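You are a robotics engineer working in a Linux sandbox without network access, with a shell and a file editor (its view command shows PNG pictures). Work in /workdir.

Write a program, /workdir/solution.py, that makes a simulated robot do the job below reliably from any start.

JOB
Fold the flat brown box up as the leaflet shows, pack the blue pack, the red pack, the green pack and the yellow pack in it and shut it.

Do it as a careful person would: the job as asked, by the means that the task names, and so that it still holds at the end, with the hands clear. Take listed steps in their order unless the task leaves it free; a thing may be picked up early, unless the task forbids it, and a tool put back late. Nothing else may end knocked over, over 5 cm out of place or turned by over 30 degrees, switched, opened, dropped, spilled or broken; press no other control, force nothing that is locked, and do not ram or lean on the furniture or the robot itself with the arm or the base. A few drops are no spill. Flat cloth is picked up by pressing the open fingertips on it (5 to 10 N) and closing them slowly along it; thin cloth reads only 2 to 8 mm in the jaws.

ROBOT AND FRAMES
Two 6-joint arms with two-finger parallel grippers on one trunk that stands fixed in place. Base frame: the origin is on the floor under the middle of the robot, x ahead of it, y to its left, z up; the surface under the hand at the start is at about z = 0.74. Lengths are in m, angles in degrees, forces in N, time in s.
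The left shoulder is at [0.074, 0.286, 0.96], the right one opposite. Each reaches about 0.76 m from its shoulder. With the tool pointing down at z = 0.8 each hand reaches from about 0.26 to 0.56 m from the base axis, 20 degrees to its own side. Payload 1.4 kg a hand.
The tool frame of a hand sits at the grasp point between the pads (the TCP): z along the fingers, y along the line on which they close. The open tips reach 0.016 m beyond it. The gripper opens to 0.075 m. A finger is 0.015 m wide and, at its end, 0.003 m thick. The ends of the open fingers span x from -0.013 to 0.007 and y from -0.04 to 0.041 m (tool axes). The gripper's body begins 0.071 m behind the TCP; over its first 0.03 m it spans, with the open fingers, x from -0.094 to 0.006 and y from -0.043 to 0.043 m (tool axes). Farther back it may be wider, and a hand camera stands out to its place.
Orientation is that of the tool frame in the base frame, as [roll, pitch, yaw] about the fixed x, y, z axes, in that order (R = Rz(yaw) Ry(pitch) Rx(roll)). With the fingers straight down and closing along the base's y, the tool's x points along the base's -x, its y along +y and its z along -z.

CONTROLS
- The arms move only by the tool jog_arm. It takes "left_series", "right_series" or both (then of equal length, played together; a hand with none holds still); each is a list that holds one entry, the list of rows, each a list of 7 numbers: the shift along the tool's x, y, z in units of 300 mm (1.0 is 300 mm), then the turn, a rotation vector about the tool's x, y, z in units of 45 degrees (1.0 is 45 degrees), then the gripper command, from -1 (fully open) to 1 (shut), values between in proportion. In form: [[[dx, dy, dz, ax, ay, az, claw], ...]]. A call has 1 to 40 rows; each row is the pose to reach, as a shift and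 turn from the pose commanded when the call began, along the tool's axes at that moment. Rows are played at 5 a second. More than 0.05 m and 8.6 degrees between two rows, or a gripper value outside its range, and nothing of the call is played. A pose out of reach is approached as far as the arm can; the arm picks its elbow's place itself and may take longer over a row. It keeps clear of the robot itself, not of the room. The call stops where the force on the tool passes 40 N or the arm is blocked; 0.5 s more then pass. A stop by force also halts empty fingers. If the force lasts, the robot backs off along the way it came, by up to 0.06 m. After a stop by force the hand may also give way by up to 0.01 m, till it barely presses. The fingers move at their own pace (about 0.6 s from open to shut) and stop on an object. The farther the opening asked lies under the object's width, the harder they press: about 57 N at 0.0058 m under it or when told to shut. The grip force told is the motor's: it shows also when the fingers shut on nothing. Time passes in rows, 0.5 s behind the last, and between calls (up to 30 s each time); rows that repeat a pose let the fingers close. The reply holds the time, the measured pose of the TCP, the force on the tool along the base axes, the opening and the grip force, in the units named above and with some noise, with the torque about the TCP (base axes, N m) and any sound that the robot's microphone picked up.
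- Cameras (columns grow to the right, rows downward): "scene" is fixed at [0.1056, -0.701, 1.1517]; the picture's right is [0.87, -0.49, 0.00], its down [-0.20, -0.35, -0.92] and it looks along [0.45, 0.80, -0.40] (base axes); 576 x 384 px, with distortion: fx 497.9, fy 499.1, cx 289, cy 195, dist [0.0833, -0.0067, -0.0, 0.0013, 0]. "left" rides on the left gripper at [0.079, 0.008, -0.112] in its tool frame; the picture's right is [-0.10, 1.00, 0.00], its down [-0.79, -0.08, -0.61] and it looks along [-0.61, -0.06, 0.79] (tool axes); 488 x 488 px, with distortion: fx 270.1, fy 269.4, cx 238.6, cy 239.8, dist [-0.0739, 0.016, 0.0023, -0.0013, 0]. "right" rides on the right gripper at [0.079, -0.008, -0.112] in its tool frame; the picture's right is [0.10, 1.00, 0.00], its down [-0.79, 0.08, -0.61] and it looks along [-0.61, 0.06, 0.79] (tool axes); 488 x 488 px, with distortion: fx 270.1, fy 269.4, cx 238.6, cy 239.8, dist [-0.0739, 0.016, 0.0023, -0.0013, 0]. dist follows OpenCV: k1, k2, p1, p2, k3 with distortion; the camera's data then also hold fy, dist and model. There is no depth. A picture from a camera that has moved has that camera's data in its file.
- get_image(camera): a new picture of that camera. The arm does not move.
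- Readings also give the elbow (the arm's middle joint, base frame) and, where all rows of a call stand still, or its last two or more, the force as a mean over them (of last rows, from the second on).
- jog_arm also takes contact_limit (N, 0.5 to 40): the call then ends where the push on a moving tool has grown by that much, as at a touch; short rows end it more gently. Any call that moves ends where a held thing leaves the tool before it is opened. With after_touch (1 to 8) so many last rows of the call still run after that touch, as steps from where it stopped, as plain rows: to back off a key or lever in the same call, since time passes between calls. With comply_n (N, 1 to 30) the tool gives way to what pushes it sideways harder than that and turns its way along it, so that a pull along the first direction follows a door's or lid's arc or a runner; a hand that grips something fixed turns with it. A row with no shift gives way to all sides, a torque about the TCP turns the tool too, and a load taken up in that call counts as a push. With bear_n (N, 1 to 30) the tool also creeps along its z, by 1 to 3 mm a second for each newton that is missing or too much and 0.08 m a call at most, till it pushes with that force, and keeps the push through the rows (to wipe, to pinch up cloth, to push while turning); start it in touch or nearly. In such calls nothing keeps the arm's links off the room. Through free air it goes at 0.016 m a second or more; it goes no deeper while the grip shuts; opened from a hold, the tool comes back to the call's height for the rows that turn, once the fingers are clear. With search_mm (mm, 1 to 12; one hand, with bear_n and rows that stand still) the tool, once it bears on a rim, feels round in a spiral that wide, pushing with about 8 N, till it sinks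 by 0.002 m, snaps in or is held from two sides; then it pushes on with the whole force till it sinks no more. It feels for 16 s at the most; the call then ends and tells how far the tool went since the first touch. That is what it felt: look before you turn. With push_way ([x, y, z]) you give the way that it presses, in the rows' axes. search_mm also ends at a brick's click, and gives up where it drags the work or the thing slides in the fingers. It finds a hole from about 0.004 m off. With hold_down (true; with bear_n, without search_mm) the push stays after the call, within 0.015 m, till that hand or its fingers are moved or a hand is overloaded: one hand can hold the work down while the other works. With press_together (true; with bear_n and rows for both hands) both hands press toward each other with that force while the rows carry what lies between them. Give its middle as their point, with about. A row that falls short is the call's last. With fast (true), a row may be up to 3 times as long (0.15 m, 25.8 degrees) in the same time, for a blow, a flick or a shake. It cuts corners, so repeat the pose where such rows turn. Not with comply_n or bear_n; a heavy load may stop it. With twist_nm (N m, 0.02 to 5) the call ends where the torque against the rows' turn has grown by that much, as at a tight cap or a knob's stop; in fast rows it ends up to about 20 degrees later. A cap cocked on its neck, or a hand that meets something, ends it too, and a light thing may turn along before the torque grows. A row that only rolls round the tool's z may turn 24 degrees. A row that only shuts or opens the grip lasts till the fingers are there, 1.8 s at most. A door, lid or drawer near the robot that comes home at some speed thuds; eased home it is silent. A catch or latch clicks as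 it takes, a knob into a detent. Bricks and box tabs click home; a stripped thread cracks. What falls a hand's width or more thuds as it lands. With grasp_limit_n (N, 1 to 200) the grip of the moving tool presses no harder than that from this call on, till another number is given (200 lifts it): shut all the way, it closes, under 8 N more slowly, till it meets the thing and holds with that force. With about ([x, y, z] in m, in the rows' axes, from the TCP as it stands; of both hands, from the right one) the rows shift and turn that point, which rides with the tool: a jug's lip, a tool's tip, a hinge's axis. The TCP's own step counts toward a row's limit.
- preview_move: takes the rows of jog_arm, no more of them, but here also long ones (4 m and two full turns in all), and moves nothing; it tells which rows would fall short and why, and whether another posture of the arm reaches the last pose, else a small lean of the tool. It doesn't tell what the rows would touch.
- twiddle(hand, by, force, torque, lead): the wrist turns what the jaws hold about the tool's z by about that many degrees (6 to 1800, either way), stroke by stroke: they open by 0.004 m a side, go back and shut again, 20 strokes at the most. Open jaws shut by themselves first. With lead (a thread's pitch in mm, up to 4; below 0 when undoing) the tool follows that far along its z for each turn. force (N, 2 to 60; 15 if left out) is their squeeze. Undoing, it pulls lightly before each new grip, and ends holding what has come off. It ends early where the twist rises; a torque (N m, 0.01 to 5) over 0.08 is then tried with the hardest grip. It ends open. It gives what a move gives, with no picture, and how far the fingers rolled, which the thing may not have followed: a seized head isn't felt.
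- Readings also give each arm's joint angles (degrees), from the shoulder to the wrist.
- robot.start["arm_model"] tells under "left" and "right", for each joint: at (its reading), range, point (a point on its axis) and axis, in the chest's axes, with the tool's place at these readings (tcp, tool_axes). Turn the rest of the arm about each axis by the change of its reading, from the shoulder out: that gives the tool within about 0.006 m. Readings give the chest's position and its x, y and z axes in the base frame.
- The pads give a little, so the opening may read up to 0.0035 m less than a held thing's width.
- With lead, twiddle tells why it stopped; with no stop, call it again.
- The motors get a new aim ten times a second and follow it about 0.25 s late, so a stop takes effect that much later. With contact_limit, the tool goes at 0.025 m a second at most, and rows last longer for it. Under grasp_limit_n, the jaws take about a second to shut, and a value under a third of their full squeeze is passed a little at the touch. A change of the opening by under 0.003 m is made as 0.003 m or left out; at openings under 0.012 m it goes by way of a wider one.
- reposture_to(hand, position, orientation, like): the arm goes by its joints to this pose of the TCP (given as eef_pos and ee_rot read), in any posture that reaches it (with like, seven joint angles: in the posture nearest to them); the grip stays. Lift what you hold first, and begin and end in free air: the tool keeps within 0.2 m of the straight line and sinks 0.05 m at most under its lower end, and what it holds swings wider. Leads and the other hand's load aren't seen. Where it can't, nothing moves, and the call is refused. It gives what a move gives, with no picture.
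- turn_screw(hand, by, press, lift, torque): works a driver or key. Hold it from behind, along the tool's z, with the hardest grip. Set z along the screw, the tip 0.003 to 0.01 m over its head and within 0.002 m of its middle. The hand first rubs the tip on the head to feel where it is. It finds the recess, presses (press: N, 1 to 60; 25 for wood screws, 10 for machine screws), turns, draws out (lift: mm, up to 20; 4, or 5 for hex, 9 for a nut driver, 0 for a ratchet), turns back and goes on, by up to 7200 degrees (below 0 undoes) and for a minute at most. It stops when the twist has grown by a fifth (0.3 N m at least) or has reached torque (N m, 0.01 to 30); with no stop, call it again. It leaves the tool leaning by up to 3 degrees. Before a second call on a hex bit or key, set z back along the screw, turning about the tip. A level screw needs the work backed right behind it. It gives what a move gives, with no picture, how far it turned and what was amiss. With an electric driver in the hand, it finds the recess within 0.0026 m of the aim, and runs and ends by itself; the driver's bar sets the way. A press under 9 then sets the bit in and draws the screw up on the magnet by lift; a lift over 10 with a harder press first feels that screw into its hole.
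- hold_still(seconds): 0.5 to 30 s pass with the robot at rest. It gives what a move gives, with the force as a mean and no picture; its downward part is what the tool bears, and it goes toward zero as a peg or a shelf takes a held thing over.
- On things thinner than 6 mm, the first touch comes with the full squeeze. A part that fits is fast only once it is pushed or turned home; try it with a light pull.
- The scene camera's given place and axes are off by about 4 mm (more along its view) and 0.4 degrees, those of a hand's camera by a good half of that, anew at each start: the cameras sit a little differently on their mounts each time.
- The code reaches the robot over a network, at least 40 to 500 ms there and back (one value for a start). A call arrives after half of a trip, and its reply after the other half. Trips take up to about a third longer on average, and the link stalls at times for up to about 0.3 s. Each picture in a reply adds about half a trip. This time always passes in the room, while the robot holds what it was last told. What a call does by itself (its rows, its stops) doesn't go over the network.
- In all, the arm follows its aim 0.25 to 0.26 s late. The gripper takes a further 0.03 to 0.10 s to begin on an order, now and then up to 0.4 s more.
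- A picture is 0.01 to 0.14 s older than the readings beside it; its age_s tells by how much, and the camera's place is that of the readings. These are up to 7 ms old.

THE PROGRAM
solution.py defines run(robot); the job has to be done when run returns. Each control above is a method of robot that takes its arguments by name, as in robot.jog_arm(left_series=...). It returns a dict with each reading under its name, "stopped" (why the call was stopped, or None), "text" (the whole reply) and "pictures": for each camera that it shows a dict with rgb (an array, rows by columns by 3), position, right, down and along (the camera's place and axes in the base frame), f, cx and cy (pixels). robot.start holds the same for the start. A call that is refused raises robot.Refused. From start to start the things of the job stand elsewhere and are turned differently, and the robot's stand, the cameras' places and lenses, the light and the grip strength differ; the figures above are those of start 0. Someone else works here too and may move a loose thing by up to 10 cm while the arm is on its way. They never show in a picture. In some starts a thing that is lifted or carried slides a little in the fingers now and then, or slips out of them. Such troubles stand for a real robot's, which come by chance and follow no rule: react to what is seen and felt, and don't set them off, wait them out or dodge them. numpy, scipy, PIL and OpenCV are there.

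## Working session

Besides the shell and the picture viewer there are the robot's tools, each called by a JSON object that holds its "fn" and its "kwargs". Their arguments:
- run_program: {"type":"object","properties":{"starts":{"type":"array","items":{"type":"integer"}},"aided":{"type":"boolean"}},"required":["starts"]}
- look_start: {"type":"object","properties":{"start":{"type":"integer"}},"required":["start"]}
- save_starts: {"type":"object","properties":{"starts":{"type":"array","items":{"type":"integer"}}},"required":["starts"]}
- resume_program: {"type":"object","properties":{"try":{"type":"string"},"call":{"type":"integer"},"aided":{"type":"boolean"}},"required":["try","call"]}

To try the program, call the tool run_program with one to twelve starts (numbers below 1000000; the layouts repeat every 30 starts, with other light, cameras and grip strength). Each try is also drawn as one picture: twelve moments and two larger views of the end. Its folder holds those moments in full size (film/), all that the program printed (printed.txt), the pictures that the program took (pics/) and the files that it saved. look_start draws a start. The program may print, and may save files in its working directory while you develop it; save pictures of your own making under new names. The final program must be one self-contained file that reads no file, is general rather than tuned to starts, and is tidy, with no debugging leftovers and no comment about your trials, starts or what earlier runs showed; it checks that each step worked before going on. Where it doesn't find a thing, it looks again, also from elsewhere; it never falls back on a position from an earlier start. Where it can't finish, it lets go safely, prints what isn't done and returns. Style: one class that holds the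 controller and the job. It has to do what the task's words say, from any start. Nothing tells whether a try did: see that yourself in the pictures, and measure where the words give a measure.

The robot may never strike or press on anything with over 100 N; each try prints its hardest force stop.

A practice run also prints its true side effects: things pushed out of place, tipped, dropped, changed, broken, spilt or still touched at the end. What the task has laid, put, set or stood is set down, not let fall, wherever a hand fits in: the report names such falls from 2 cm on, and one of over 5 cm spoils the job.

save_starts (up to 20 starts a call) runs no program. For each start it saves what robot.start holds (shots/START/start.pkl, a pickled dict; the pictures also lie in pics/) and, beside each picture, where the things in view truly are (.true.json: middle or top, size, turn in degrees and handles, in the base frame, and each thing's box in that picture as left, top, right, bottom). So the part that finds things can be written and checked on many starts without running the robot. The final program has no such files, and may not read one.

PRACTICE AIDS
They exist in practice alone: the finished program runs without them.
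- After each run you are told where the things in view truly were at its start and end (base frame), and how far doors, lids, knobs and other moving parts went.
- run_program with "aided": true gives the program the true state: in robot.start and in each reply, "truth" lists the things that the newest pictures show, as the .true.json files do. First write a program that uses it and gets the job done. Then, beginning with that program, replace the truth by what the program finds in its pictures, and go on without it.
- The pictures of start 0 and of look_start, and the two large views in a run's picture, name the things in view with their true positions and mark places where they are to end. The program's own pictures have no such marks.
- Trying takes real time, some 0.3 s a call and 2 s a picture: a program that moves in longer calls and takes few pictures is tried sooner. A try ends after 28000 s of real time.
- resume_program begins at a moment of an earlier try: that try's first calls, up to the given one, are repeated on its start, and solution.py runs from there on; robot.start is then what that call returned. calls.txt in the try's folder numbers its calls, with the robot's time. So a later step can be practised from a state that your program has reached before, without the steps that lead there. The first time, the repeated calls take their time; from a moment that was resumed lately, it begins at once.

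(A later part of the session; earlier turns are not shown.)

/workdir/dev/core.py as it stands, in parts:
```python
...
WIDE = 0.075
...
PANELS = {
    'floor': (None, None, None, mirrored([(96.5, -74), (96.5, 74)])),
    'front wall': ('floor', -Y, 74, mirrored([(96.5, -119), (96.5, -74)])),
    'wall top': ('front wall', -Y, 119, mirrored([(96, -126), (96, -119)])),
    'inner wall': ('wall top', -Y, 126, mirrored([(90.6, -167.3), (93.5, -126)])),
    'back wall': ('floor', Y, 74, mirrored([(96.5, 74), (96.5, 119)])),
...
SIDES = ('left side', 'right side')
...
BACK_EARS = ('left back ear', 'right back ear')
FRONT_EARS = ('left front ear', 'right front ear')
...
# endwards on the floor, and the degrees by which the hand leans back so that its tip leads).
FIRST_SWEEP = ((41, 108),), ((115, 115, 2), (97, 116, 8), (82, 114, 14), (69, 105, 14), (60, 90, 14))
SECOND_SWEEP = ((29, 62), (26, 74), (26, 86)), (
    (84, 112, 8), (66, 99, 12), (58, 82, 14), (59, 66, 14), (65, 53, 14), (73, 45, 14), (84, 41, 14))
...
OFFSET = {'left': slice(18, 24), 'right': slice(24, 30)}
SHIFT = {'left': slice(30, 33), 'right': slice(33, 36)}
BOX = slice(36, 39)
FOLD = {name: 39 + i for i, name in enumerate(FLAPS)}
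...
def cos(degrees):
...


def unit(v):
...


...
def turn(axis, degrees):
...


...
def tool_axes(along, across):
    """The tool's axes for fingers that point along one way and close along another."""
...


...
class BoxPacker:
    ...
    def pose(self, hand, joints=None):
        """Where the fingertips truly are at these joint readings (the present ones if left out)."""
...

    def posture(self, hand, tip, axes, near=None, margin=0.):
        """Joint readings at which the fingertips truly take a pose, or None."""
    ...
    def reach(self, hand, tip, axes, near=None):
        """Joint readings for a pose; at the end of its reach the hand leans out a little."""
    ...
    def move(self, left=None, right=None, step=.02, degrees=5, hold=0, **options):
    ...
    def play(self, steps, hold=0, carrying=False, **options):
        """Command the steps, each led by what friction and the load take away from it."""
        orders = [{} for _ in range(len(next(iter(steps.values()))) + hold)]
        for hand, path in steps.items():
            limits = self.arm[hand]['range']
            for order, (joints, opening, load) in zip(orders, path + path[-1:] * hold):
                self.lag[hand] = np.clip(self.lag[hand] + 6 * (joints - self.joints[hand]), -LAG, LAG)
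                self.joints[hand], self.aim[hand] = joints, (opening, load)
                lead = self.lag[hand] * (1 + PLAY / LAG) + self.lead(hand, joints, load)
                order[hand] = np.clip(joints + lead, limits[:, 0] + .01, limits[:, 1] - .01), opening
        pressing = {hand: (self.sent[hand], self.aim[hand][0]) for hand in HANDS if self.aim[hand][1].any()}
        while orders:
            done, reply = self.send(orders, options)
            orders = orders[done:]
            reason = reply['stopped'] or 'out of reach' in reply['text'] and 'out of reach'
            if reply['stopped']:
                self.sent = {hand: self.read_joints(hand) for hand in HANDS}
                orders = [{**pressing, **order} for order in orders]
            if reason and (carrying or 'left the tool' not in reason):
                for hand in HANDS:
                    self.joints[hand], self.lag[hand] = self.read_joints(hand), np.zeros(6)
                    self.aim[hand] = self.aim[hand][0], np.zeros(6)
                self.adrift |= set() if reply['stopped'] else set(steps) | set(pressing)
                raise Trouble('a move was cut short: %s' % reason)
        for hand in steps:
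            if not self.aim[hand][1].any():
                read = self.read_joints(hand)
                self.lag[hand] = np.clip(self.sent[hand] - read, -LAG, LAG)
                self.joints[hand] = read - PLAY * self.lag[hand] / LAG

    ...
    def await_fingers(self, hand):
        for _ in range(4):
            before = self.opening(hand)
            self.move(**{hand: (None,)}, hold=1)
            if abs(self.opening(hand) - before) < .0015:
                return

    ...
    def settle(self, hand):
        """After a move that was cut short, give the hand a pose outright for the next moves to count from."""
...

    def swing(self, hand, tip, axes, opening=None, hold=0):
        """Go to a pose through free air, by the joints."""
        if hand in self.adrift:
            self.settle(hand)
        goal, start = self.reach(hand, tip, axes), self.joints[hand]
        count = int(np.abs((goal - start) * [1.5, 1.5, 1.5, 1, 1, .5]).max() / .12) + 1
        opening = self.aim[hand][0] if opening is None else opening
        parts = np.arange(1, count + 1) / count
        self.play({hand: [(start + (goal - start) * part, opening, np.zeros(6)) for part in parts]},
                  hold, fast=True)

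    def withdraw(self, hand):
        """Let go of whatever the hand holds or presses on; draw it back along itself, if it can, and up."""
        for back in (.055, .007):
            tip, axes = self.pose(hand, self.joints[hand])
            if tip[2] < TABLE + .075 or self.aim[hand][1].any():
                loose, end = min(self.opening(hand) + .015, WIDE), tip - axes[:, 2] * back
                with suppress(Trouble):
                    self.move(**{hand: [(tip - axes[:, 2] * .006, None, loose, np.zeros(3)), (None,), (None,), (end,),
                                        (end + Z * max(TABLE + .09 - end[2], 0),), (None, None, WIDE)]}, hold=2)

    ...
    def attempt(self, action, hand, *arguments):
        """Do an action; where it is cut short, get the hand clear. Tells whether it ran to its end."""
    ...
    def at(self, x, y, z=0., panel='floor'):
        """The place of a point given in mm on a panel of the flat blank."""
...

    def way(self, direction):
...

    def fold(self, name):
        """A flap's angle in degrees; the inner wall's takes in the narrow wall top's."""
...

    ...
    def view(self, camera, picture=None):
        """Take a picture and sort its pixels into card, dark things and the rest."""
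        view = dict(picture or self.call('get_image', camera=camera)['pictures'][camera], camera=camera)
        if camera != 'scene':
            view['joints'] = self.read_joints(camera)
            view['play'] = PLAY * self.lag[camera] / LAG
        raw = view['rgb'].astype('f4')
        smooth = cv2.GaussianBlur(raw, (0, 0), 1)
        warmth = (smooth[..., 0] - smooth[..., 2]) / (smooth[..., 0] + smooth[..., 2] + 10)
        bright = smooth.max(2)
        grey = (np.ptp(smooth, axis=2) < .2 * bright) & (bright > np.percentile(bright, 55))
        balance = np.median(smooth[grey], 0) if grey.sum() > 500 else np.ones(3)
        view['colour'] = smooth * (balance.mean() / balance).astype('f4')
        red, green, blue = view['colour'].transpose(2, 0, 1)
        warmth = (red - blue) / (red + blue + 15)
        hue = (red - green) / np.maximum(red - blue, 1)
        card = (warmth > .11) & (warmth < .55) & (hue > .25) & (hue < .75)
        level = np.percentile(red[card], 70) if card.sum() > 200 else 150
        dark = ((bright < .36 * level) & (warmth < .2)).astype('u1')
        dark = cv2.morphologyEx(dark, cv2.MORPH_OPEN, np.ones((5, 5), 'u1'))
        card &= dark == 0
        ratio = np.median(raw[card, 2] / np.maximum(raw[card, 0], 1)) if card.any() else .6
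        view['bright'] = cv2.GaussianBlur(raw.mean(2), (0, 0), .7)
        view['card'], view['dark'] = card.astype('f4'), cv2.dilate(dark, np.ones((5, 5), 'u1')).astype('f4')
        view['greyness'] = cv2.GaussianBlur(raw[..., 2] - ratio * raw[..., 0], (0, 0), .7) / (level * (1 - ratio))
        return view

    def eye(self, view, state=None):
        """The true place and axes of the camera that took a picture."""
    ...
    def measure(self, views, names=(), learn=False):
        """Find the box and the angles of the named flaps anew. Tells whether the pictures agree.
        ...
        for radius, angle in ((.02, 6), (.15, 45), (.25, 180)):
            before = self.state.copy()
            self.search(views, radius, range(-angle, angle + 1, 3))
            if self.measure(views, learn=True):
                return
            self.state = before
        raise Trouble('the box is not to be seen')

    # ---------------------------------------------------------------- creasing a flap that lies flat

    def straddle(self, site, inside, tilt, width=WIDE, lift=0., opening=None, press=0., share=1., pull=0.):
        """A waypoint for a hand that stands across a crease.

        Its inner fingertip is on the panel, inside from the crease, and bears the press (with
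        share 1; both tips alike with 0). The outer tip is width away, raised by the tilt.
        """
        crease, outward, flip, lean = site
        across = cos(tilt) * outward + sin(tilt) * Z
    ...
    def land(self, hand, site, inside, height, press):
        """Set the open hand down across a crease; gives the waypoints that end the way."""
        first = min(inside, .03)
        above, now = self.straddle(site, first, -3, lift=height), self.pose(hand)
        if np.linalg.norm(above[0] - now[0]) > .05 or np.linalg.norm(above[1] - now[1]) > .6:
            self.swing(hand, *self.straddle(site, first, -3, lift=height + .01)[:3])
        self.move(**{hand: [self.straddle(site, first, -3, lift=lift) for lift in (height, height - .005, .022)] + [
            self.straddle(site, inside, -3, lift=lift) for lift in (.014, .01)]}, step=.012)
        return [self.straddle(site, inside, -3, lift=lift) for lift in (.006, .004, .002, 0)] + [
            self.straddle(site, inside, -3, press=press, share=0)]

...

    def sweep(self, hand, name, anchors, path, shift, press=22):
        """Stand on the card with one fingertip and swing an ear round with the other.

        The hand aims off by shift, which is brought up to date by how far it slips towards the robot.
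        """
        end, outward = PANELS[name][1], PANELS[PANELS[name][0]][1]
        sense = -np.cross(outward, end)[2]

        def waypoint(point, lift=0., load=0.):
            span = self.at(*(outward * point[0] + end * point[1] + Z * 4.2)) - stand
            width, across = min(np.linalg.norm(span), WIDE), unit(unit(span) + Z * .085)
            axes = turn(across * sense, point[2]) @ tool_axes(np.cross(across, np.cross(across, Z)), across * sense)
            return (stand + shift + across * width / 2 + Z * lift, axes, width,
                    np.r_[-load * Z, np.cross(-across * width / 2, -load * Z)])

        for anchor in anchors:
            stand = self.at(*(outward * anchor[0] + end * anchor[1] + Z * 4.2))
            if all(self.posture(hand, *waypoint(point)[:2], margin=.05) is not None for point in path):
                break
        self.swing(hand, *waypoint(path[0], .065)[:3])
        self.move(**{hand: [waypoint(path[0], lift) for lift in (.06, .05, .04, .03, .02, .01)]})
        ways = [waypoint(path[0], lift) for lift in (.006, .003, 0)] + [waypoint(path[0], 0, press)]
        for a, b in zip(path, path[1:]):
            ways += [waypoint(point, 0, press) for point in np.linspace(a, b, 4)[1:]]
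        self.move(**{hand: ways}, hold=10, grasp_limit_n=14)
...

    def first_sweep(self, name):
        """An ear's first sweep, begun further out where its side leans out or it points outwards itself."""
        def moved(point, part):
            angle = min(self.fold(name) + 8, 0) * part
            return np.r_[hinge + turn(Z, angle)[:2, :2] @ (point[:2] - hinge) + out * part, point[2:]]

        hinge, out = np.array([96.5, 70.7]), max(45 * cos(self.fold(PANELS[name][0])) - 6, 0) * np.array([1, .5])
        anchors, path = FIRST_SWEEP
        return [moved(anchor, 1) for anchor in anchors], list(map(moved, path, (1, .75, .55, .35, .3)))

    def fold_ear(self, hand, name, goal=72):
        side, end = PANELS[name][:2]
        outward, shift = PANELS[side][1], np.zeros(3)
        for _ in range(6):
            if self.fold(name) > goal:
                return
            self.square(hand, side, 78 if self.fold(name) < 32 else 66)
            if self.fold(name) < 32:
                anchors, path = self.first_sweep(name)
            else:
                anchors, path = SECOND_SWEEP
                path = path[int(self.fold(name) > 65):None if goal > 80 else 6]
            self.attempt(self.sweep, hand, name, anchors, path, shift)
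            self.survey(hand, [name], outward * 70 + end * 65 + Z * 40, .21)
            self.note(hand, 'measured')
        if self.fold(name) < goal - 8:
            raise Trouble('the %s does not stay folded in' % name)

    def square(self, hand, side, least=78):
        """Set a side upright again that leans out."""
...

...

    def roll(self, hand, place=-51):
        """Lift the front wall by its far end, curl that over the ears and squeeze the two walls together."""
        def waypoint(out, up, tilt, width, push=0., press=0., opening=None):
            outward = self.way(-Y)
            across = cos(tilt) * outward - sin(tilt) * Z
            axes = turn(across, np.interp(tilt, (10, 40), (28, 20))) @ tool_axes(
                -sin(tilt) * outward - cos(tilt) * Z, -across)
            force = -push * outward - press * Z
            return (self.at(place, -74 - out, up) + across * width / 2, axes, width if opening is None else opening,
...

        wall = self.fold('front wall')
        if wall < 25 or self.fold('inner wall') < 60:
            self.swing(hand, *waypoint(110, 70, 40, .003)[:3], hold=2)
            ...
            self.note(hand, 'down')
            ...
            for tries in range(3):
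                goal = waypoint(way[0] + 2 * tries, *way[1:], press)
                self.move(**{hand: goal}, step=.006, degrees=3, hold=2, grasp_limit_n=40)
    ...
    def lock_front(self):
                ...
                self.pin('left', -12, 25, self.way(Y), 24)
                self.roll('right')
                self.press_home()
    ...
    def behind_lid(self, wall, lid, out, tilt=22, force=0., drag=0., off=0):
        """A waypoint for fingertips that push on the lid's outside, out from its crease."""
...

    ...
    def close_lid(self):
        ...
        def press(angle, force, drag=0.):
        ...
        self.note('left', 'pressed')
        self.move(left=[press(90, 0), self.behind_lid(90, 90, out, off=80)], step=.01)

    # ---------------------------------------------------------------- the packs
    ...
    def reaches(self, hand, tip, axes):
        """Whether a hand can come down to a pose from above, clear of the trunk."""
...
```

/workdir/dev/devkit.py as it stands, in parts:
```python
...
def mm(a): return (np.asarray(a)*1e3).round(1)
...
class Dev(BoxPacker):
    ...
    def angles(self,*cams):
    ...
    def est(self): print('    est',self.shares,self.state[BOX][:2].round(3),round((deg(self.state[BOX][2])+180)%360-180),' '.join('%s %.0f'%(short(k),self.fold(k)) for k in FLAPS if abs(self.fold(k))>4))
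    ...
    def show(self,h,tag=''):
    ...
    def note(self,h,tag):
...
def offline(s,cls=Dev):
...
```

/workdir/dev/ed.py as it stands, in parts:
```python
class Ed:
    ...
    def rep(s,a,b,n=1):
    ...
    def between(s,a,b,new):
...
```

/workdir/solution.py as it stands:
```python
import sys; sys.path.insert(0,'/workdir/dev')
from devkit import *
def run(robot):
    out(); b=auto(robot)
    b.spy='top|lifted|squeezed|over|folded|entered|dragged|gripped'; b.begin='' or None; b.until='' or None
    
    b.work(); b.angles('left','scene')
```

```bash
cd /workdir; cat dev/devkit.py; cat mk2; cat dev/build.py; cat s t cn; cat dev/p34.py
```

```text
import sys,pickle,os,time,glob,json,copy
from core import *
np.set_printoptions(precision=4,suppress=True,linewidth=200)
def deg(a): return np.degrees(a).round(1)
def mm(a): return (np.asarray(a)*1e3).round(1)
def short(k): return ''.join(w[0] for w in k.split()).upper() if k!='lid' else 'LID'
class Dev(BoxPacker):
    n=0; truth={}; keep=True; spy=True; shares=None
    def call(self,control,**a):
        r=super().call(control,**a)
        if control!='preview_move': self.n+=1
        if r.get('truth'): self.truth={**self.truth,**{t['name'].replace('flat brown box ',''):dict(t,n=self.n) for t in r['truth']}}
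        if control not in('get_image','preview_move'):
            extra=[l for l in r['text'].split('\n') if not l.startswith(('t:','left_','right_','chest','left joints allow','right joints allow','stops so far'))]
            if extra or r['stopped']: print('  call',self.n,r['stopped'],extra)
        return r
    begin=None; until=None
    def skip(self,words):
        if self.begin and self.begin not in words: return True
        self.begin=None
        if self.until and self.until in words: self.begin='never'; return True
        print('=====',words); return False
    def view(self,camera,picture=None):
        v=super().view(camera,picture)
        if self.keep: pickle.dump(dict(view={k:x for k,x in v.items() if k not in('card','dark','greyness','colour','bright')},state=self.state,doubt=self.doubt,truth=self.truth,n=self.n),open('view_%03d_%s.pkl'%(self.n,camera),'wb'))
        return v
    def mark(self,tag='',quiet=False):
        d={k:v for k,v in self.__dict__.items() if k!='robot'}; d['reading']={k:v for k,v in self.reading.items() if k not in('pictures','truth')}
        pickle.dump(d,open('mark_%03d.pkl'%self.n,'wb'))
        if not quiet: print('MARK',self.n,tag,'t',self.reading['t'])
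    @classmethod
    def resume(cls,robot,run,n):
        s=cls.__new__(cls); s.__dict__.update(pickle.load(open(glob.glob('/workdir/runs/%s*/mark_%03d.pkl'%(run,n))[0],'rb'))); s.robot=robot; s.__dict__.setdefault('bent',set()); s.__dict__.setdefault('adrift',set()); s.__dict__.setdefault('packs',{}); s.__dict__.setdefault('clicks',0); s.__dict__.setdefault('stowed',set()); return s
    def angles(self,*cams):
        n=self.n
        for c in cams: self.call('get_image',camera=c)
        T={k:t for k,t in self.truth.items() if t['n']>n or not cams}; b=T.get('flat brown box')
        print('   ',self.n,'true',b and '%.3f %.3f %.0f %s'%(*b['centre'][:2],b['yaw'],b['tilt'] or ''),' '.join('%s %.0f'%(short(k),t['now']) for k,t in T.items() if 'now' in t and abs(t['now'])>4))
    def take_truth(self,pose=True):
        b=self.truth['flat brown box']
        if pose: self.state[BOX]=b['centre'][0],b['centre'][1],np.radians(b['yaw'])
        for k in FLAPS:
            if k in self.truth: self.state[FOLD[k]]=np.radians(self.truth[k]['now'])
    def est(self): print('    est',self.shares,self.state[BOX][:2].round(3),round((deg(self.state[BOX][2])+180)%360-180),' '.join('%s %.0f'%(short(k),self.fold(k)) for k in FLAPS if abs(self.fold(k))>4))
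    def local(self,p): R,t=self.frames()['floor']; return mm((p-t)@R)
    def show(self,h,tag=''):
        p,R=self.pose(h); c,C=self.pose(h,self.joints[h])
        print(tag,self.n,h[0],'tip',self.local(p),'err',mm((p-c)@self.frames()['floor'][0]),'rot',deg(rotation_vector(R@C.T)),'F',self.force(h).round(),'w',mm(self.opening(h)),'N',self.reading[h+'_finger_force'])
    def note(self,h,tag):
        if tag=='miss': self.miss=round(h,2); return
        if tag=='pack':
            c,R,size=self.packs[h]; t=self.truth.get(h+' pack'); print('   ',self.n,h,'miss',self.miss,c[:2],round(np.degrees(np.arctan2(R[1,0],R[0,0]))%180),size[2],t and ('true',t['centre'],t['yaw']%180,t['tilt'],'err',mm(c[:2]-t['centre'][:2]))); return
        if tag=='shares': self.shares=np.round(h,2); return
        if tag=='trouble': print('  TROUBLE',self.n,h); return
        if tag=='measured': self.angles(); self.est(); self.mark(quiet=True); return
        self.show(h,tag)
        if self.spy and (self.spy is True or re.search(self.spy,tag)): self.angles(h)
    def _site(self,h,name):
        r=super().site(h,name); self.last_site=(self.local(r[0][0]),r[0][2:],r[1]); return r
    def draw(self,v,name=None):
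        im=cv2.resize(v['rgb'][...,::-1],None,fx=2,fy=2,interpolation=cv2.INTER_CUBIC)
        px=self.edges(v,self.eye(v),self.state)[0]
        for p in px: cv2.circle(im,tuple(np.round((p*2+.5)*4).astype(int).tolist()),4,(0,0,255),-1,cv2.LINE_AA,2)
        if name: cv2.imwrite(name,im)
        return im
def offline(s,cls=Dev):
    from tr import start
    class R: Refused=KeyError
    r=R(); r.start=start(s%30); b=cls(r); b.keep=False; return b
def out(): sys.stdout=open('out.txt','w',buffering=1)

def load_view(b,path):
    d=pickle.load(open(path,'rb')); v=d['view']; keep=b.keep; b.keep=False
    w=BoxPacker.view(b,'scene',v); w.update(v); b.keep=keep
    return w,d
def sheet(ims,cols=2,name='/workdir/v/a.png',scale=1):
    ims=[cv2.resize(i,None,fx=scale,fy=scale,interpolation=cv2.INTER_AREA) for i in ims]
    h=max(i.shape[0] for i in ims); w=max(i.shape[1] for i in ims)
    M=np.zeros((h*((len(ims)+cols-1)//cols),w*min(cols,len(ims)),3),'u1')
    for k,i in enumerate(ims): M[k//cols*h:k//cols*h+i.shape[0],k%cols*w:k%cols*w+i.shape[1]]=i
    cv2.imwrite(name,M)
def auto(robot):
    """Resume from the newest mark whose time and joints match robot.start."""
    t=robot.start['t']
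    if t==0: return Dev(robot)
    S=os.getcwd().split('_')[-1]
    for f in sorted(glob.glob('/workdir/runs/*_%s/mark_*.pkl'%S),reverse=True):
        d=pickle.load(open(f,'rb'))
        if abs(d['reading']['t']-t)<.8 and np.allclose(d['reading']['left_eef_pos'],robot.start.get('left_eef_pos',d['reading']['left_eef_pos']),atol=.002):
            print('resumed',f,d['reading']['t'],t); return Dev.resume(robot,f.split('/')[-2],int(f[-7:-4]) if f[-8]=='_' else int(f[-8:-4]))
    raise SystemExit('no mark at %s'%t)
#!/bin/bash
# mk2 begin until spy extra : dev solution.py that resumes from whichever mark matches
cat > /workdir/solution.py <<EOT
import sys; sys.path.insert(0,'/workdir/dev')
from devkit import *
def run(robot):
    out(); b=auto(robot)
    b.spy='$3'; b.begin='$1' or None; b.until='$2' or None
    $4
    b.work(); b.angles('left','scene')
EOT
"""Make the self-contained solution from core.py."""
import re,sys
s=open('/workdir/dev/core.py').read()
s=re.sub(r'(?m)^( *)except Trouble as trouble:\n\1    self\.note\(trouble, \'trouble\'\)\n(?=\1\S)', r'\1except Trouble:\n\1    pass\n', s)
s=re.sub(r'(?m)^( *)except Trouble as trouble:\n\1    self\.note\(trouble, \'trouble\'\)\n', r'\1except Trouble:\n', s)
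s=re.sub(r'(?m)^ *self\.(note|mark)\(.*\)\n','',s)
s=re.sub(r'(?m)^ *if self\.skip\(words\): continue\n','',s)
s+='\n\ndef run(robot):\n    BoxPacker(robot).work()\n'
assert 'self.note' not in s and 'self.mark' not in s
compile(s,'solution.py','exec')
open(sys.argv[1] if len(sys.argv)>1 else '/workdir/solution.py','w').write(s)
#!/bin/bash
# short summary of the last N runs
cd /workdir; for d in $(ls -d runs/${1:-$(ls runs | tail -1 | cut -c1-3)}*); do echo "## $d"; grep -E "${2:-DONE|TROUBLE|Stopped|call }" $d/out.txt | grep -vE "^ +call [0-9]+ None \['stops so far[^,]*(,[^']*)?'\]$" | sed -e "s/'stops so far[^']*'//" -e 's/  */ /g' | cut -c1-${3:-150} | head -${4:-60}; tail -4 $d/printed.txt | cut -c1-200; done
#!/bin/bash
# t RUN_startS from-regex [lines] [width] [drop]
sed -e "s/, 'stops so far[^']*'//;s/'stops so far[^']*'//" -e 's/  */ /g' -e 's/\[ /[/g' -e 's/ (the readings are from after the stop)//;s/; the commanded pose is now the measured one//' -e 's/ rot \[[^]]*\]//' /workdir/runs/$1/out.txt | grep -vE "^ call [0-9]+ (None \[\]$|stopped)" | sed -n "/$2/,\$p" | grep -vE "${5:-^NOTHING}" | head -${3:-40} | cut -c1-${4:-150}
#!/usr/bin/env python3
# cn RUN_startS mark -> call number incl. previews
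import sys,re
L=[l for l in open('/workdir/runs/%s/calls.txt'%sys.argv[1]) if re.match(r'\s*\d+',l)]
n=0
for l in L:
    if 'preview' not in l: n+=1
    if n==int(sys.argv[2]): print(l[:100]); break
from devkit import *
import json,sys
ims=[]
LONG={short(k):k for k in FLAPS}
for r in sys.argv[1].split(','):
    d='/workdir/runs/'+r; s=int(r.split('start')[1]); b=offline(s); st=b.robot.start
    L=open(d+'/out.txt').read().split('\n')
    i=next(i for i,l in enumerate(L) if l.startswith('lifted')); n=int(L[i].split()[1])
    mk=max(int(l.split()[1]) for l in L[:i] if 'before roll' in l)
    M=pickle.load(open(d+'/mark_%03d.pkl'%mk,'rb')); b.state=M['state'].copy(); b.arm=M['arm']; b.doubt=M['doubt']
    f=[f for f in sorted(glob.glob(d+'/pics/*_right.json')) if np.dot(json.load(open(f))['along'],[.9,.25,-.356])>.97 and json.load(open(f))['position'][1]>0 and json.load(open(f))['position'][2]<.92][0]
    pic=json.load(open(f)); pic['rgb']=cv2.imread(f[:-4]+'png')[...,::-1].copy()
    v0=pickle.load(open(glob.glob(d+'/view_*_right.pkl')[0],'rb'))['view']
    t0,A0=b.chain('right',v0['joints'])[:2]; C0=np.c_[v0['right'],v0['down'],v0['along']]
    C=np.c_[pic['right'],pic['down'],pic['along']]; A=Rotation.from_matrix(C@(A0.T@C0).T).as_matrix(); tip=np.array(pic['position'])-A@(A0.T@(np.array(v0['position'])-t0))
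    sv=b.state.copy(); b.state[OFFSET['right']]=0; b.state[SHIFT['right']]=0; j=b.posture('right',tip,A); b.state=sv
    v=BoxPacker.view(b,'scene',pic); v.update(camera='right',joints=j,play=np.zeros(6))
    T=L[i+1].split(); k=[q for q,w in enumerate(T) if w in LONG]
    for q in k: b.state[FOLD[LONG[T[q]]]]=np.radians(float(T[q+1]))
    b.bent=set(M['bent'])|{'front wall','inner wall','wall top'}
    p0=b.local(b.pose('right',j)[0])
    b.doubt=b.doubt.copy()
    for part,sp in ((OFFSET,.008),(SHIFT,.003)): b.doubt[part['right'],part['right']]+=np.eye(part['right'].stop-part['right'].start)*sp**2
    ok=b.measure([v],learn=True)
    print(r,ok,b.shares,'tip',p0,'->',b.local(b.pose('right',j)[0]),'diff',b.local(b.pose('right',j)[0])-p0)
    ims.append(b.draw(v))
sheet(ims,3,scale=.5)
```

```bash
cd /workdir; for s in 3 9 13; do tail -4 runs/085_start$s/out.txt | cut -c1-220; done; tail -30 runs/085_start3/printed.txt | cut -c1-250; ls runs/085_start3 | grep -v pkl; cat dev/ed.py
```

```text
    542 true 0.416 0.183 1  LLW 101 IW 101 LF 89 LFE 90 WT 78 LBE 89 LID 90 FW 90 BW 87 LS 90 RFE 90 RS 90 RBE 90 RLW 92
    est [0.95] [0.414 0.183] 0 FW 90 WT 90 IW 180 BW 86 LID 91 LF 53 LS 88 LFE 90 LBE 86 LLW 105 RS 89 RFE 90 RBE 90 RLW 89
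MARK 542 DONE shut the lid t 1148.6
    546 true 0.416 0.183 1  LLW 101 IW 101 LF 89 LFE 90 WT 78 LBE 89 LID 90 FW 90 BW 87 LS 90 RS 90
    554 true 0.425 0.174 -1  LF 84 LLW 101 LID 95 LFE 90 IW 101 LBE 89 WT 78 RLW 92 BW 87 FW 90 LS 91 RFE 90 RS 90 RBE 89
    est [0.81] [0.428 0.165] -1 FW 90 WT 90 IW 180 BW 83 LID 95 LF 47 LS 94 LFE 90 LBE 81 LLW 95 RS 91 RFE 90 RBE 85 RLW 92
MARK 554 DONE shut the lid t 1066.1
    558 true 0.425 0.174 -1  LF 84 LLW 101 LID 95 IW 101 LBE 89 WT 78 BW 87 FW 90 LS 91 RS 90
    529 true 0.432 0.170 -2  LLW 102 IW 99 WT 80 LFE 90 LBE 89 FW 89 LF 87 LID 93 LS 90 RFE 90 RS 90 BW 87 RBE 89 RLW 92
    est [0.96] [0.434 0.169] -2 FW 90 WT 90 IW 180 BW 86 LID 91 LF 52 LS 89 LFE 90 LBE 80 LLW 105 RS 89 RFE 90 RBE 86 RLW 92
MARK 529 DONE shut the lid t 1088.2
    533 true 0.432 0.170 -2  LLW 102 IW 99 WT 80 LBE 89 FW 89 LF 87 LID 93 LS 90 RS 90 BW 87
calls.txt
film
film.png
out.txt
pics
printed.txt
solution.py
class Ed:
    def __init__(s,p='/workdir/dev/core.py'): s.p=p; s.s=open(p).read()
    def __enter__(s): return s
    def __exit__(s,*a):
        if a[0] is None: open(s.p,'w').write(s.s)
    def rep(s,a,b,n=1):
        c=s.s.count(a); assert c>=1 and (n==0 or c==n),(c,a); s.s=s.s.replace(a,b)
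    def between(s,a,b,new):
        i=s.s.index(a); j=s.s.index(b,i+1); s.s=s.s[:i]+new+s.s[j:]
```

View /workdir/runs/085_start3/film.png

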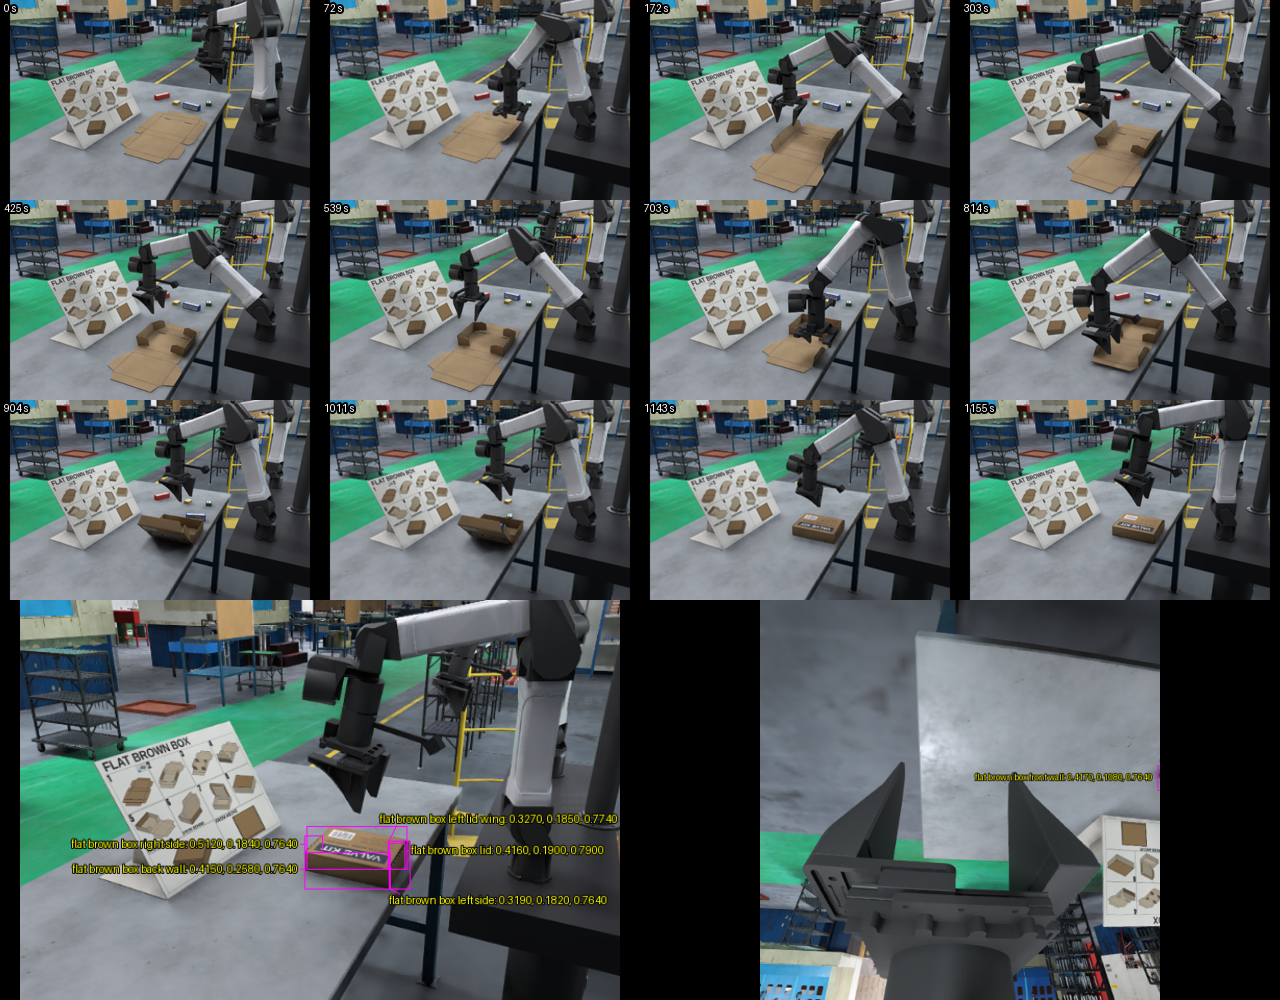

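```bash
cd /workdir; ./t 085_start3 'shut the lid' 60 150
```

```text
===== shut the lid
 509 true 0.418 0.191 2 LLW 101 IW 101 LF 65 LFE 90 WT 78 LBE 90 FW 90 BW 42 LS 89 RFE 90 RS 89 RBE 90 RLW 92
 est [0.92 0.96] [0.419 0.19 ] 2 FW 90 WT 90 IW 180 BW 42 LF 65 LS 88 LFE 90 LBE 86 LLW 105 RS 89 RFE 90 RBE 90 RLW 92
MARK 509 before close t 1084.5
braced 511 r tip [1. -61.3 47.1] err [1. -1.3 -1.9] F [-3. -6. 14.] w 2.7 N 0.0
behind 514 l tip [-7.9 187.7 72.3] err [0. 0. 0.] F [1. 0. 0.] w 2.0 N 0.1
over 515 l tip [-1.7 17.6 81.1] err [-1.7 -2.2 -1.4] F [0. 2. 2.] w 2.0 N 0.0
 516 true 0.419 0.192 2 LLW 101 IW 101 LF 65 LFE 90 WT 78 LBE 90 LID 59 FW 91 BW 91 LS 89
over 62 64 517 l tip [-1.5 15.6 77.3] err [-1.5 -2.2 -2. ] F [1. 1. 2.] w 2.0 N 0.1
 518 true 0.419 0.192 2 LLW 101 IW 101 LF 65 LFE 90 WT 78 LBE 90 LID 63 FW 91 BW 91 LS 89
before 520 r tip [1.7 -101. 69.2] err [0. 0. 0.] F [-2. -2. 0.] w 3.7 N 0.0
waits 66 520 l tip [-1.9 14.2 75.7] err [-1.9 -3.6 -3.6] F [1. 1. 2.] w 2.0 N 0.0
folded 521 r tip [-1. -51.4 59.4] err [-1. -1.4 -4.6] F [-1. -5. -4.] w 3.5 N 0.0
 522 true 0.418 0.189 2 LLW 101 IW 101 LF 118 LFE 90 WT 78 LBE 90 LID 64 FW 90 BW 91 LS 89 RLW 92
folded more 523 r tip [-0.5 -42.8 60.6] err [-1.7 3.1 -1.7] F [-2. -7. -4.] w 3.2 N 0.0
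 524 true 0.418 0.189 2 LLW 101 IW 101 LF 132 LFE 90 WT 78 LBE 90 LID 64 FW 90 BW 90 RLW 92
folded more 525 r tip [-3. -41.7 59. ] err [-4.8 10.4 -0.2] F [2. -1. -2.] w 3.5 N 0.1
 526 true 0.418 0.189 2 LLW 101 IW 101 LF 132 LFE 90 WT 78 LBE 90 LID 64 FW 90 BW 91 RLW 92
folded more 527 r tip [-1.1 -44.5 58. ] err [-6.6 15.2 0. ] F [2. 0. -2.] w 3.5 N 0.0
 528 true 0.418 0.188 2 LLW 101 IW 101 LF 133 LFE 90 WT 78 LBE 90 LID 65 FW 90 BW 91 RLW 92
folded more 529 r tip [-0.8 -47.1 57.6] err [-7.6 16.8 -0.4] F [2. 1. -2.] w 3.5 N 0.0
 530 true 0.418 0.188 2 LLW 101 IW 101 LF 130 LFE 90 WT 78 LBE 90 LID 65 FW 90 BW 91 RLW 92
entered 531 r tip [-2. -60.6 46.1] err [-8.8 7.3 -8.8] F [2. -0. -6.] w 2.7 N 0.0
 532 true 0.418 0.187 2 LLW 101 IW 101 LF 121 LFE 90 WT 78 LBE 90 LID 80 FW 89 BW 91 LS 89 RS 89
entered 83 532 l tip [-3.7 5.1 56.9] err [-3.7 -5. -1.6] F [0. 5. 19.] w 1.8 N 0.1
 533 true 0.418 0.187 2 LLW 101 IW 101 LF 121 LFE 90 WT 78 LBE 90 LID 80 FW 89 BW 91 LS 89 RS 89
pressed 534 l tip [-4.7 6.2 43.9] err [-4.7 -2.8 -4.5] F [1. 0. 13.] w 1.5 N 0.0
 542 true 0.416 0.183 1 LLW 101 IW 101 LF 89 LFE 90 WT 78 LBE 89 LID 90 FW 90 BW 87 LS 90 RFE 90 RS 90 RBE 90 RLW 92
 est [0.95] [0.414 0.183] 0 FW 90 WT 90 IW 180 BW 86 LID 91 LF 53 LS 88 LFE 90 LBE 86 LLW 105 RS 89 RFE 90 RBE 90 RLW 89
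MARK 542 DONE shut the lid t 1148.6
 546 true 0.416 0.183 1 LLW 101 IW 101 LF 89 LFE 90 WT 78 LBE 89 LID 90 FW 90 BW 87 LS 90 RS 90
```

```bash
cd /workdir/dev; cp core.py core_085.py; cat > /tmp/e.py <<'EOF'
from ed import Ed
with Ed() as e:
    # 1: sweeps as alternatives
    e.rep("""FIRST_SWEEP = ((41, 108),), ((115,""","""FIRST_SWEEP = (41, 108), ((115,""")
    e.rep("def sweep(self, hand, name, anchors, path, shift, press=22):","def sweep(self, hand, name, sweeps, shift, press=22):")
    e.rep("""        The hand aims off by shift, which""","""        It makes the first of the sweeps that it reaches. It aims off by shift, which""")
    e.rep("""        It makes the first of the sweeps that it reaches. It aims off by shift, which is brought up to date by how far it slips towards the robot.
""","""        The hand makes the first of the sweeps that it reaches. It aims off by shift, which is
        brought up to date by how far it slips towards the robot.
""")
    e.rep("        for anchor in anchors:\n            stand =","        for anchor, path in sweeps:\n            stand =")
    e.between("    def first_sweep(self, name):","    def fold_ear(",'''    def first_sweeps(self, name):
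        """Ways to begin on an ear: further out where its side leans out or it points outwards itself."""
        def moved(point, turned, part=1.):
            angle = min(self.fold(name) + 8, 0) * turned
            return np.r_[hinge + turn(Z, angle)[:2, :2] @ (point[:2] - hinge) + out * part, point[2:]]

        hinge, out = np.array([96.5, 70.7]), max(45 * cos(self.fold(PANELS[name][0])) - 6, 0) * np.array([1, .5])
        (anchor, path), parts = FIRST_SWEEP, np.array([1, .75, .55, .35, .3])
        return [(moved(anchor, first), list(map(moved, path, np.maximum(parts * first, last), parts)))
                for first, last in ((1, 0), (1, .6), (1, 1), (.6, .6), (.3, .3), (0, 0))]

''')
    e.rep("""                anchors, path = self.first_sweep(name)
            else:
                anchors, path = SECOND_SWEEP
                path = path[int(self.fold(name) > 65):None if goal > 80 else 6]
            self.attempt(self.sweep, hand, name, anchors, path, shift)""","""                sweeps = self.first_sweeps(name)
            else:
                anchors, path = SECOND_SWEEP
                sweeps = [(anchor, path[int(self.fold(name) > 65):None if goal > 80 else 6]) for anchor in anchors]
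            self.attempt(self.sweep, hand, name, sweeps, shift)""")
    # 2: desync
    e.rep("""                orders = [{**pressing, **order} for order in orders]
""","""                orders = [{**pressing, **order} for order in orders]
            if reason:
                self.adrift |= set(steps) | set(pressing)
""")
    e.rep("""                self.adrift |= set() if reply['stopped'] else set(steps) | set(pressing)
""","")
    e.between("    def swing(self, hand","    def withdraw(",'''    def swing(self, hand, tip, axes, opening=None, hold=0):
        """Go to a pose through free air, by the joints; a hand that ends up wide of it is settled and sent again."""
        goal, opening = self.reach(hand, tip, axes), self.aim[hand][0] if opening is None else opening
        for _ in range(2):
            if hand in self.adrift:
                self.settle(hand)
            start = self.joints[hand]
            count = int(np.abs((goal - start) * [1.5, 1.5, 1.5, 1, 1, .5]).max() / .12) + 1
            self.play({hand: [(joints, opening, np.zeros(6)) for joints in np.linspace(start, goal, count + 1)[1:]]},
                      hold, fast=True)
            self.note(np.linalg.norm(self.pose(hand)[0] - tip), 'swung')
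            if np.linalg.norm(self.pose(hand)[0] - tip) < .012:
                return
            self.adrift.add(hand)

''')
    e.rep("if np.linalg.norm(above[0] - now[0]) > .05 or np.linalg.norm(above[1] - now[1]) > .6:","if hand in self.adrift or np.linalg.norm(above[0] - now[0]) > .05 or np.linalg.norm(above[1] - now[1]) > .6:")
    # 3: refine
    e.rep('''    # ---------------------------------------------------------------- creasing a flap that lies flat
''','''    def refine(self, hand):
        """Correct what is known of an arm for the posture that it is in."""
        for part, spread in ((OFFSET[hand], .008), (SHIFT[hand], .003)):
            self.doubt[part, part] += spread ** 2 * np.eye(part.stop - part.start)
        self.note(hand, 'unrefined')
        self.measure([self.view(hand), self.view('scene')], learn=True)
        self.note(hand, 'refined')

    # ---------------------------------------------------------------- creasing a flap that lies flat
''')
    e.rep("def roll(self, hand, place=-51):","def roll(self, hand, inward, place=-51):")
    e.rep("""        wall = self.fold('front wall')
        if wall < 25 or""","""        self.swing(hand, *waypoint(-10, 120, 26, .05)[:3], hold=3)
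        self.refine(hand)
        wall = self.fold('front wall')
        if wall < 25 or""")
    e.rep("goal = waypoint(way[0] + 2 * tries, *way[1:], press)","goal = waypoint(way[0] - inward + 2 * tries, *way[1:], press)")
    e.rep("""        for _ in range(4):
            for side in SIDES:
                self.square('left', side, 81)""","""        for inward in (0, 0, 4, -3):
            for side in SIDES:
                self.square('left', side, 81)""")
    e.rep("self.roll('right')","self.roll('right', inward)")
    # 4: pat
    e.rep("""        self.move(left=[press(90, 0), self.behind_lid(90, 90, out, off=80)], step=.01)
""","""        self.move(left=[press(90, 0), self.behind_lid(90, 90, out, off=18), self.behind_lid(90, 90, 112, off=18),
                        self.behind_lid(90, 90, 112), self.behind_lid(90, 91, 112, force=9)], step=.008, hold=4)
        self.note('left', 'patted')
        self.move(left=[self.behind_lid(90, 90, 112), self.behind_lid(90, 90, 112, off=80)], step=.01)
""")
    e.rep("        warmth = (smooth[..., 0] - smooth[..., 2]) / (smooth[..., 0] + smooth[..., 2] + 10)\n","")
with Ed('/workdir/dev/devkit.py') as e:
    e.rep("        if tag=='miss':","        if tag=='swung':\n            if h>.006: print('  swung',self.n,mm(h))\n            return\n        if tag=='miss':")
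    e.rep("        self.show(h,tag)\n","        self.show(h,tag)\n        if tag=='refined': self.angles(); self.est()\n")
EOF
PYTHONPATH=/workdir/dev python3 /tmp/e.py
cat > p35.py <<'EOF'
from devkit import *
b=offline(1)
for x in (.43,.46,.40):
  for name in BACK_EARS+FRONT_EARS:
    for ang in (-12,-22,-33):
        b.state[BOX]=x,.3,0
        b.state[FOLD[name]]=np.radians(ang); b.state[FOLD[PANELS[name][0]]]=np.radians(84)
        end, outward = PANELS[name][1], PANELS[PANELS[name][0]][1]
        sense = -np.cross(outward, end)[2]
        res=[]
        for anchor,path in b.first_sweeps(name):
            stand = b.at(*(outward * anchor[0] + end * anchor[1] + Z * 4.2))
            def waypoint(point):
                span = b.at(*(outward * point[0] + end * point[1] + Z * 4.2)) - stand
                width, across = min(np.linalg.norm(span), WIDE), unit(unit(span) + Z * .085)
                axes = turn(across * sense, point[2]) @ tool_axes(np.cross(across, np.cross(across, Z)), across * sense)
                return stand + across * width / 2, axes
            res.append(''.join('1' if b.posture('left',*waypoint(p),margin=.05) is not None else '0' for p in path))
        print(x,name,ang,res)
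EOF
python3 p35.py
```

```text
0.43 left back ear -12 ['11111', '11111', '11111', '11111', '11111', '11111']
0.43 left back ear -22 ['11110', '11110', '11111', '11111', '11111', '11111']
0.43 left back ear -33 ['11110', '11110', '11110', '11111', '11111', '11111']
0.43 right back ear -12 ['11111', '11111', '11111', '11111', '11111', '11111']
0.43 right back ear -22 ['11110', '11110', '11110', '11111', '11111', '11111']
0.43 right back ear -33 ['11100', '11100', '11110', '11110', '11111', '11111']
0.43 left front ear -12 ['11111', '11111', '11111', '11111', '11111', '11111']
0.43 left front ear -22 ['11110', '11110', '11111', '11111', '11111', '11111']
0.43 left front ear -33 ['11110', '11110', '11110', '11111', '11111', '11111']
0.43 right front ear -12 ['11111', '11111', '11111', '11111', '11111', '11111']
0.43 right front ear -22 ['11110', '11110', '11110', '11111', '11111', '11111']
0.43 right front ear -33 ['11100', '11100', '11110', '11110', '11111', '11111']
0.46 left back ear -12 ['11111', '11111', '11111', '11111', '11111', '11111']
0.46 left back ear -22 ['11110', '11110', '11110', '11111', '11111', '11111']
0.46 left back ear -33 ['11110', '11110', '11110', '11110', '11111', '11111']
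0.46 right back ear -12 ['11110', '11110', '11110', '11110', '11110', '11110']
0.46 right back ear -22 ['11100', '11100', '11110', '11110', '11110', '11110']
0.46 right back ear -33 ['11000', '11000', '11000', '11110', '11110', '11110']
0.46 left front ear -12 ['11111', '11111', '11111', '11111', '11111', '11111']
0.46 left front ear -22 ['11110', '11110', '11110', '11111', '11111', '11111']
0.46 left front ear -33 ['11110', '11110', '11110', '11110', '11111', '11111']
0.46 right front ear -12 ['11110', '11110', '11110', '11110', '11110', '11110']
0.46 right front ear -22 ['11100', '11100', '11110', '11110', '11110', '11110']
0.46 right front ear -33 ['11000', '11000', '11000', '11110', '11110', '11110']
0.4 left back ear -12 ['11111', '11111', '11111', '11111', '11111', '11111']
0.4 left back ear -22 ['11110', '11110', '11111', '11111', '11111', '11111']
0.4 left back ear -33 ['11110', '11110', '11110', '11111', '11111', '11111']
0.4 right back ear -12 ['11111', '11111', '11111', '11111', '11111', '11111']
0.4 right back ear -22 ['11111', '11111', '11111', '11111', '11111', '11111']
0.4 right back ear -33 ['11111', '11111', '11111', '11111', '11111', '11111']
0.4 left front ear -12 ['11111', '11111', '11111', '11111', '11111', '11111']
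0.4 left front ear -22 ['11110', '11110', '11111', '11111', '11111', '11111']
0.4 left front ear -33 ['11110', '11110', '11110', '11111', '11111', '11111']
0.4 right front ear -12 ['11111', '11111', '11111', '11111', '11111', '11111']
0.4 right front ear -22 ['11111', '11111', '11111', '11111', '11111', '11111']
0.4 right front ear -33 ['11111', '11111', '11111', '11111', '11111', '11111']
```

```bash
cd /workdir/dev; cat > /tmp/e.py <<'EOF'
from ed import Ed
with Ed() as e:
    e.between("    def first_sweeps(self, name):","    def fold_ear(",'''    def first_sweeps(self, name):
        """Ways to begin on an ear: further out where its side leans out or it points outwards itself.

        For an ear that points outwards, a shorter sweep will do to begin with.
        """
        def moved(point, part):
            return np.r_[hinge + turn(Z, angle * part)[:2, :2] @ (point[:2] - hinge) + out * part, point[2:]]

        hinge, out = np.array([96.5, 70.7]), max(45 * cos(self.fold(PANELS[name][0])) - 6, 0) * np.array([1, .5])
        angle, (anchor, path) = min(self.fold(name) + 8, 0), FIRST_SWEEP
        path = list(map(moved, path, (1, .75, .55, .35, .3)))
        return [(moved(anchor, 1), path), (moved(anchor, 1), path[:4 if angle < -4 else None])]

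''')
    e.rep("""        for _ in range(6):
            if self.fold(name) > goal:""","""        for _ in range(7):
            if self.fold(name) > goal:""")
EOF
PYTHONPATH=/workdir/dev python3 /tmp/e.py; python3 p35.py | head -12; cd ..; ./mk2 '' '' 'top|lifted|squeezed|over|folded|entered|dragged|patted' ''
```

```text
0.43 left back ear -12 ['11111', '1111']
0.43 left back ear -22 ['11110', '1111']
0.43 left back ear -33 ['11110', '1111']
0.43 right back ear -12 ['11111', '1111']
0.43 right back ear -22 ['11110', '1111']
0.43 right back ear -33 ['11100', '1110']
0.43 left front ear -12 ['11111', '1111']
0.43 left front ear -22 ['11110', '1111']
0.43 left front ear -33 ['11110', '1111']
0.43 right front ear -12 ['11111', '1111']
0.43 right front ear -22 ['11110', '1111']
0.43 right front ear -33 ['11100', '1110']
```

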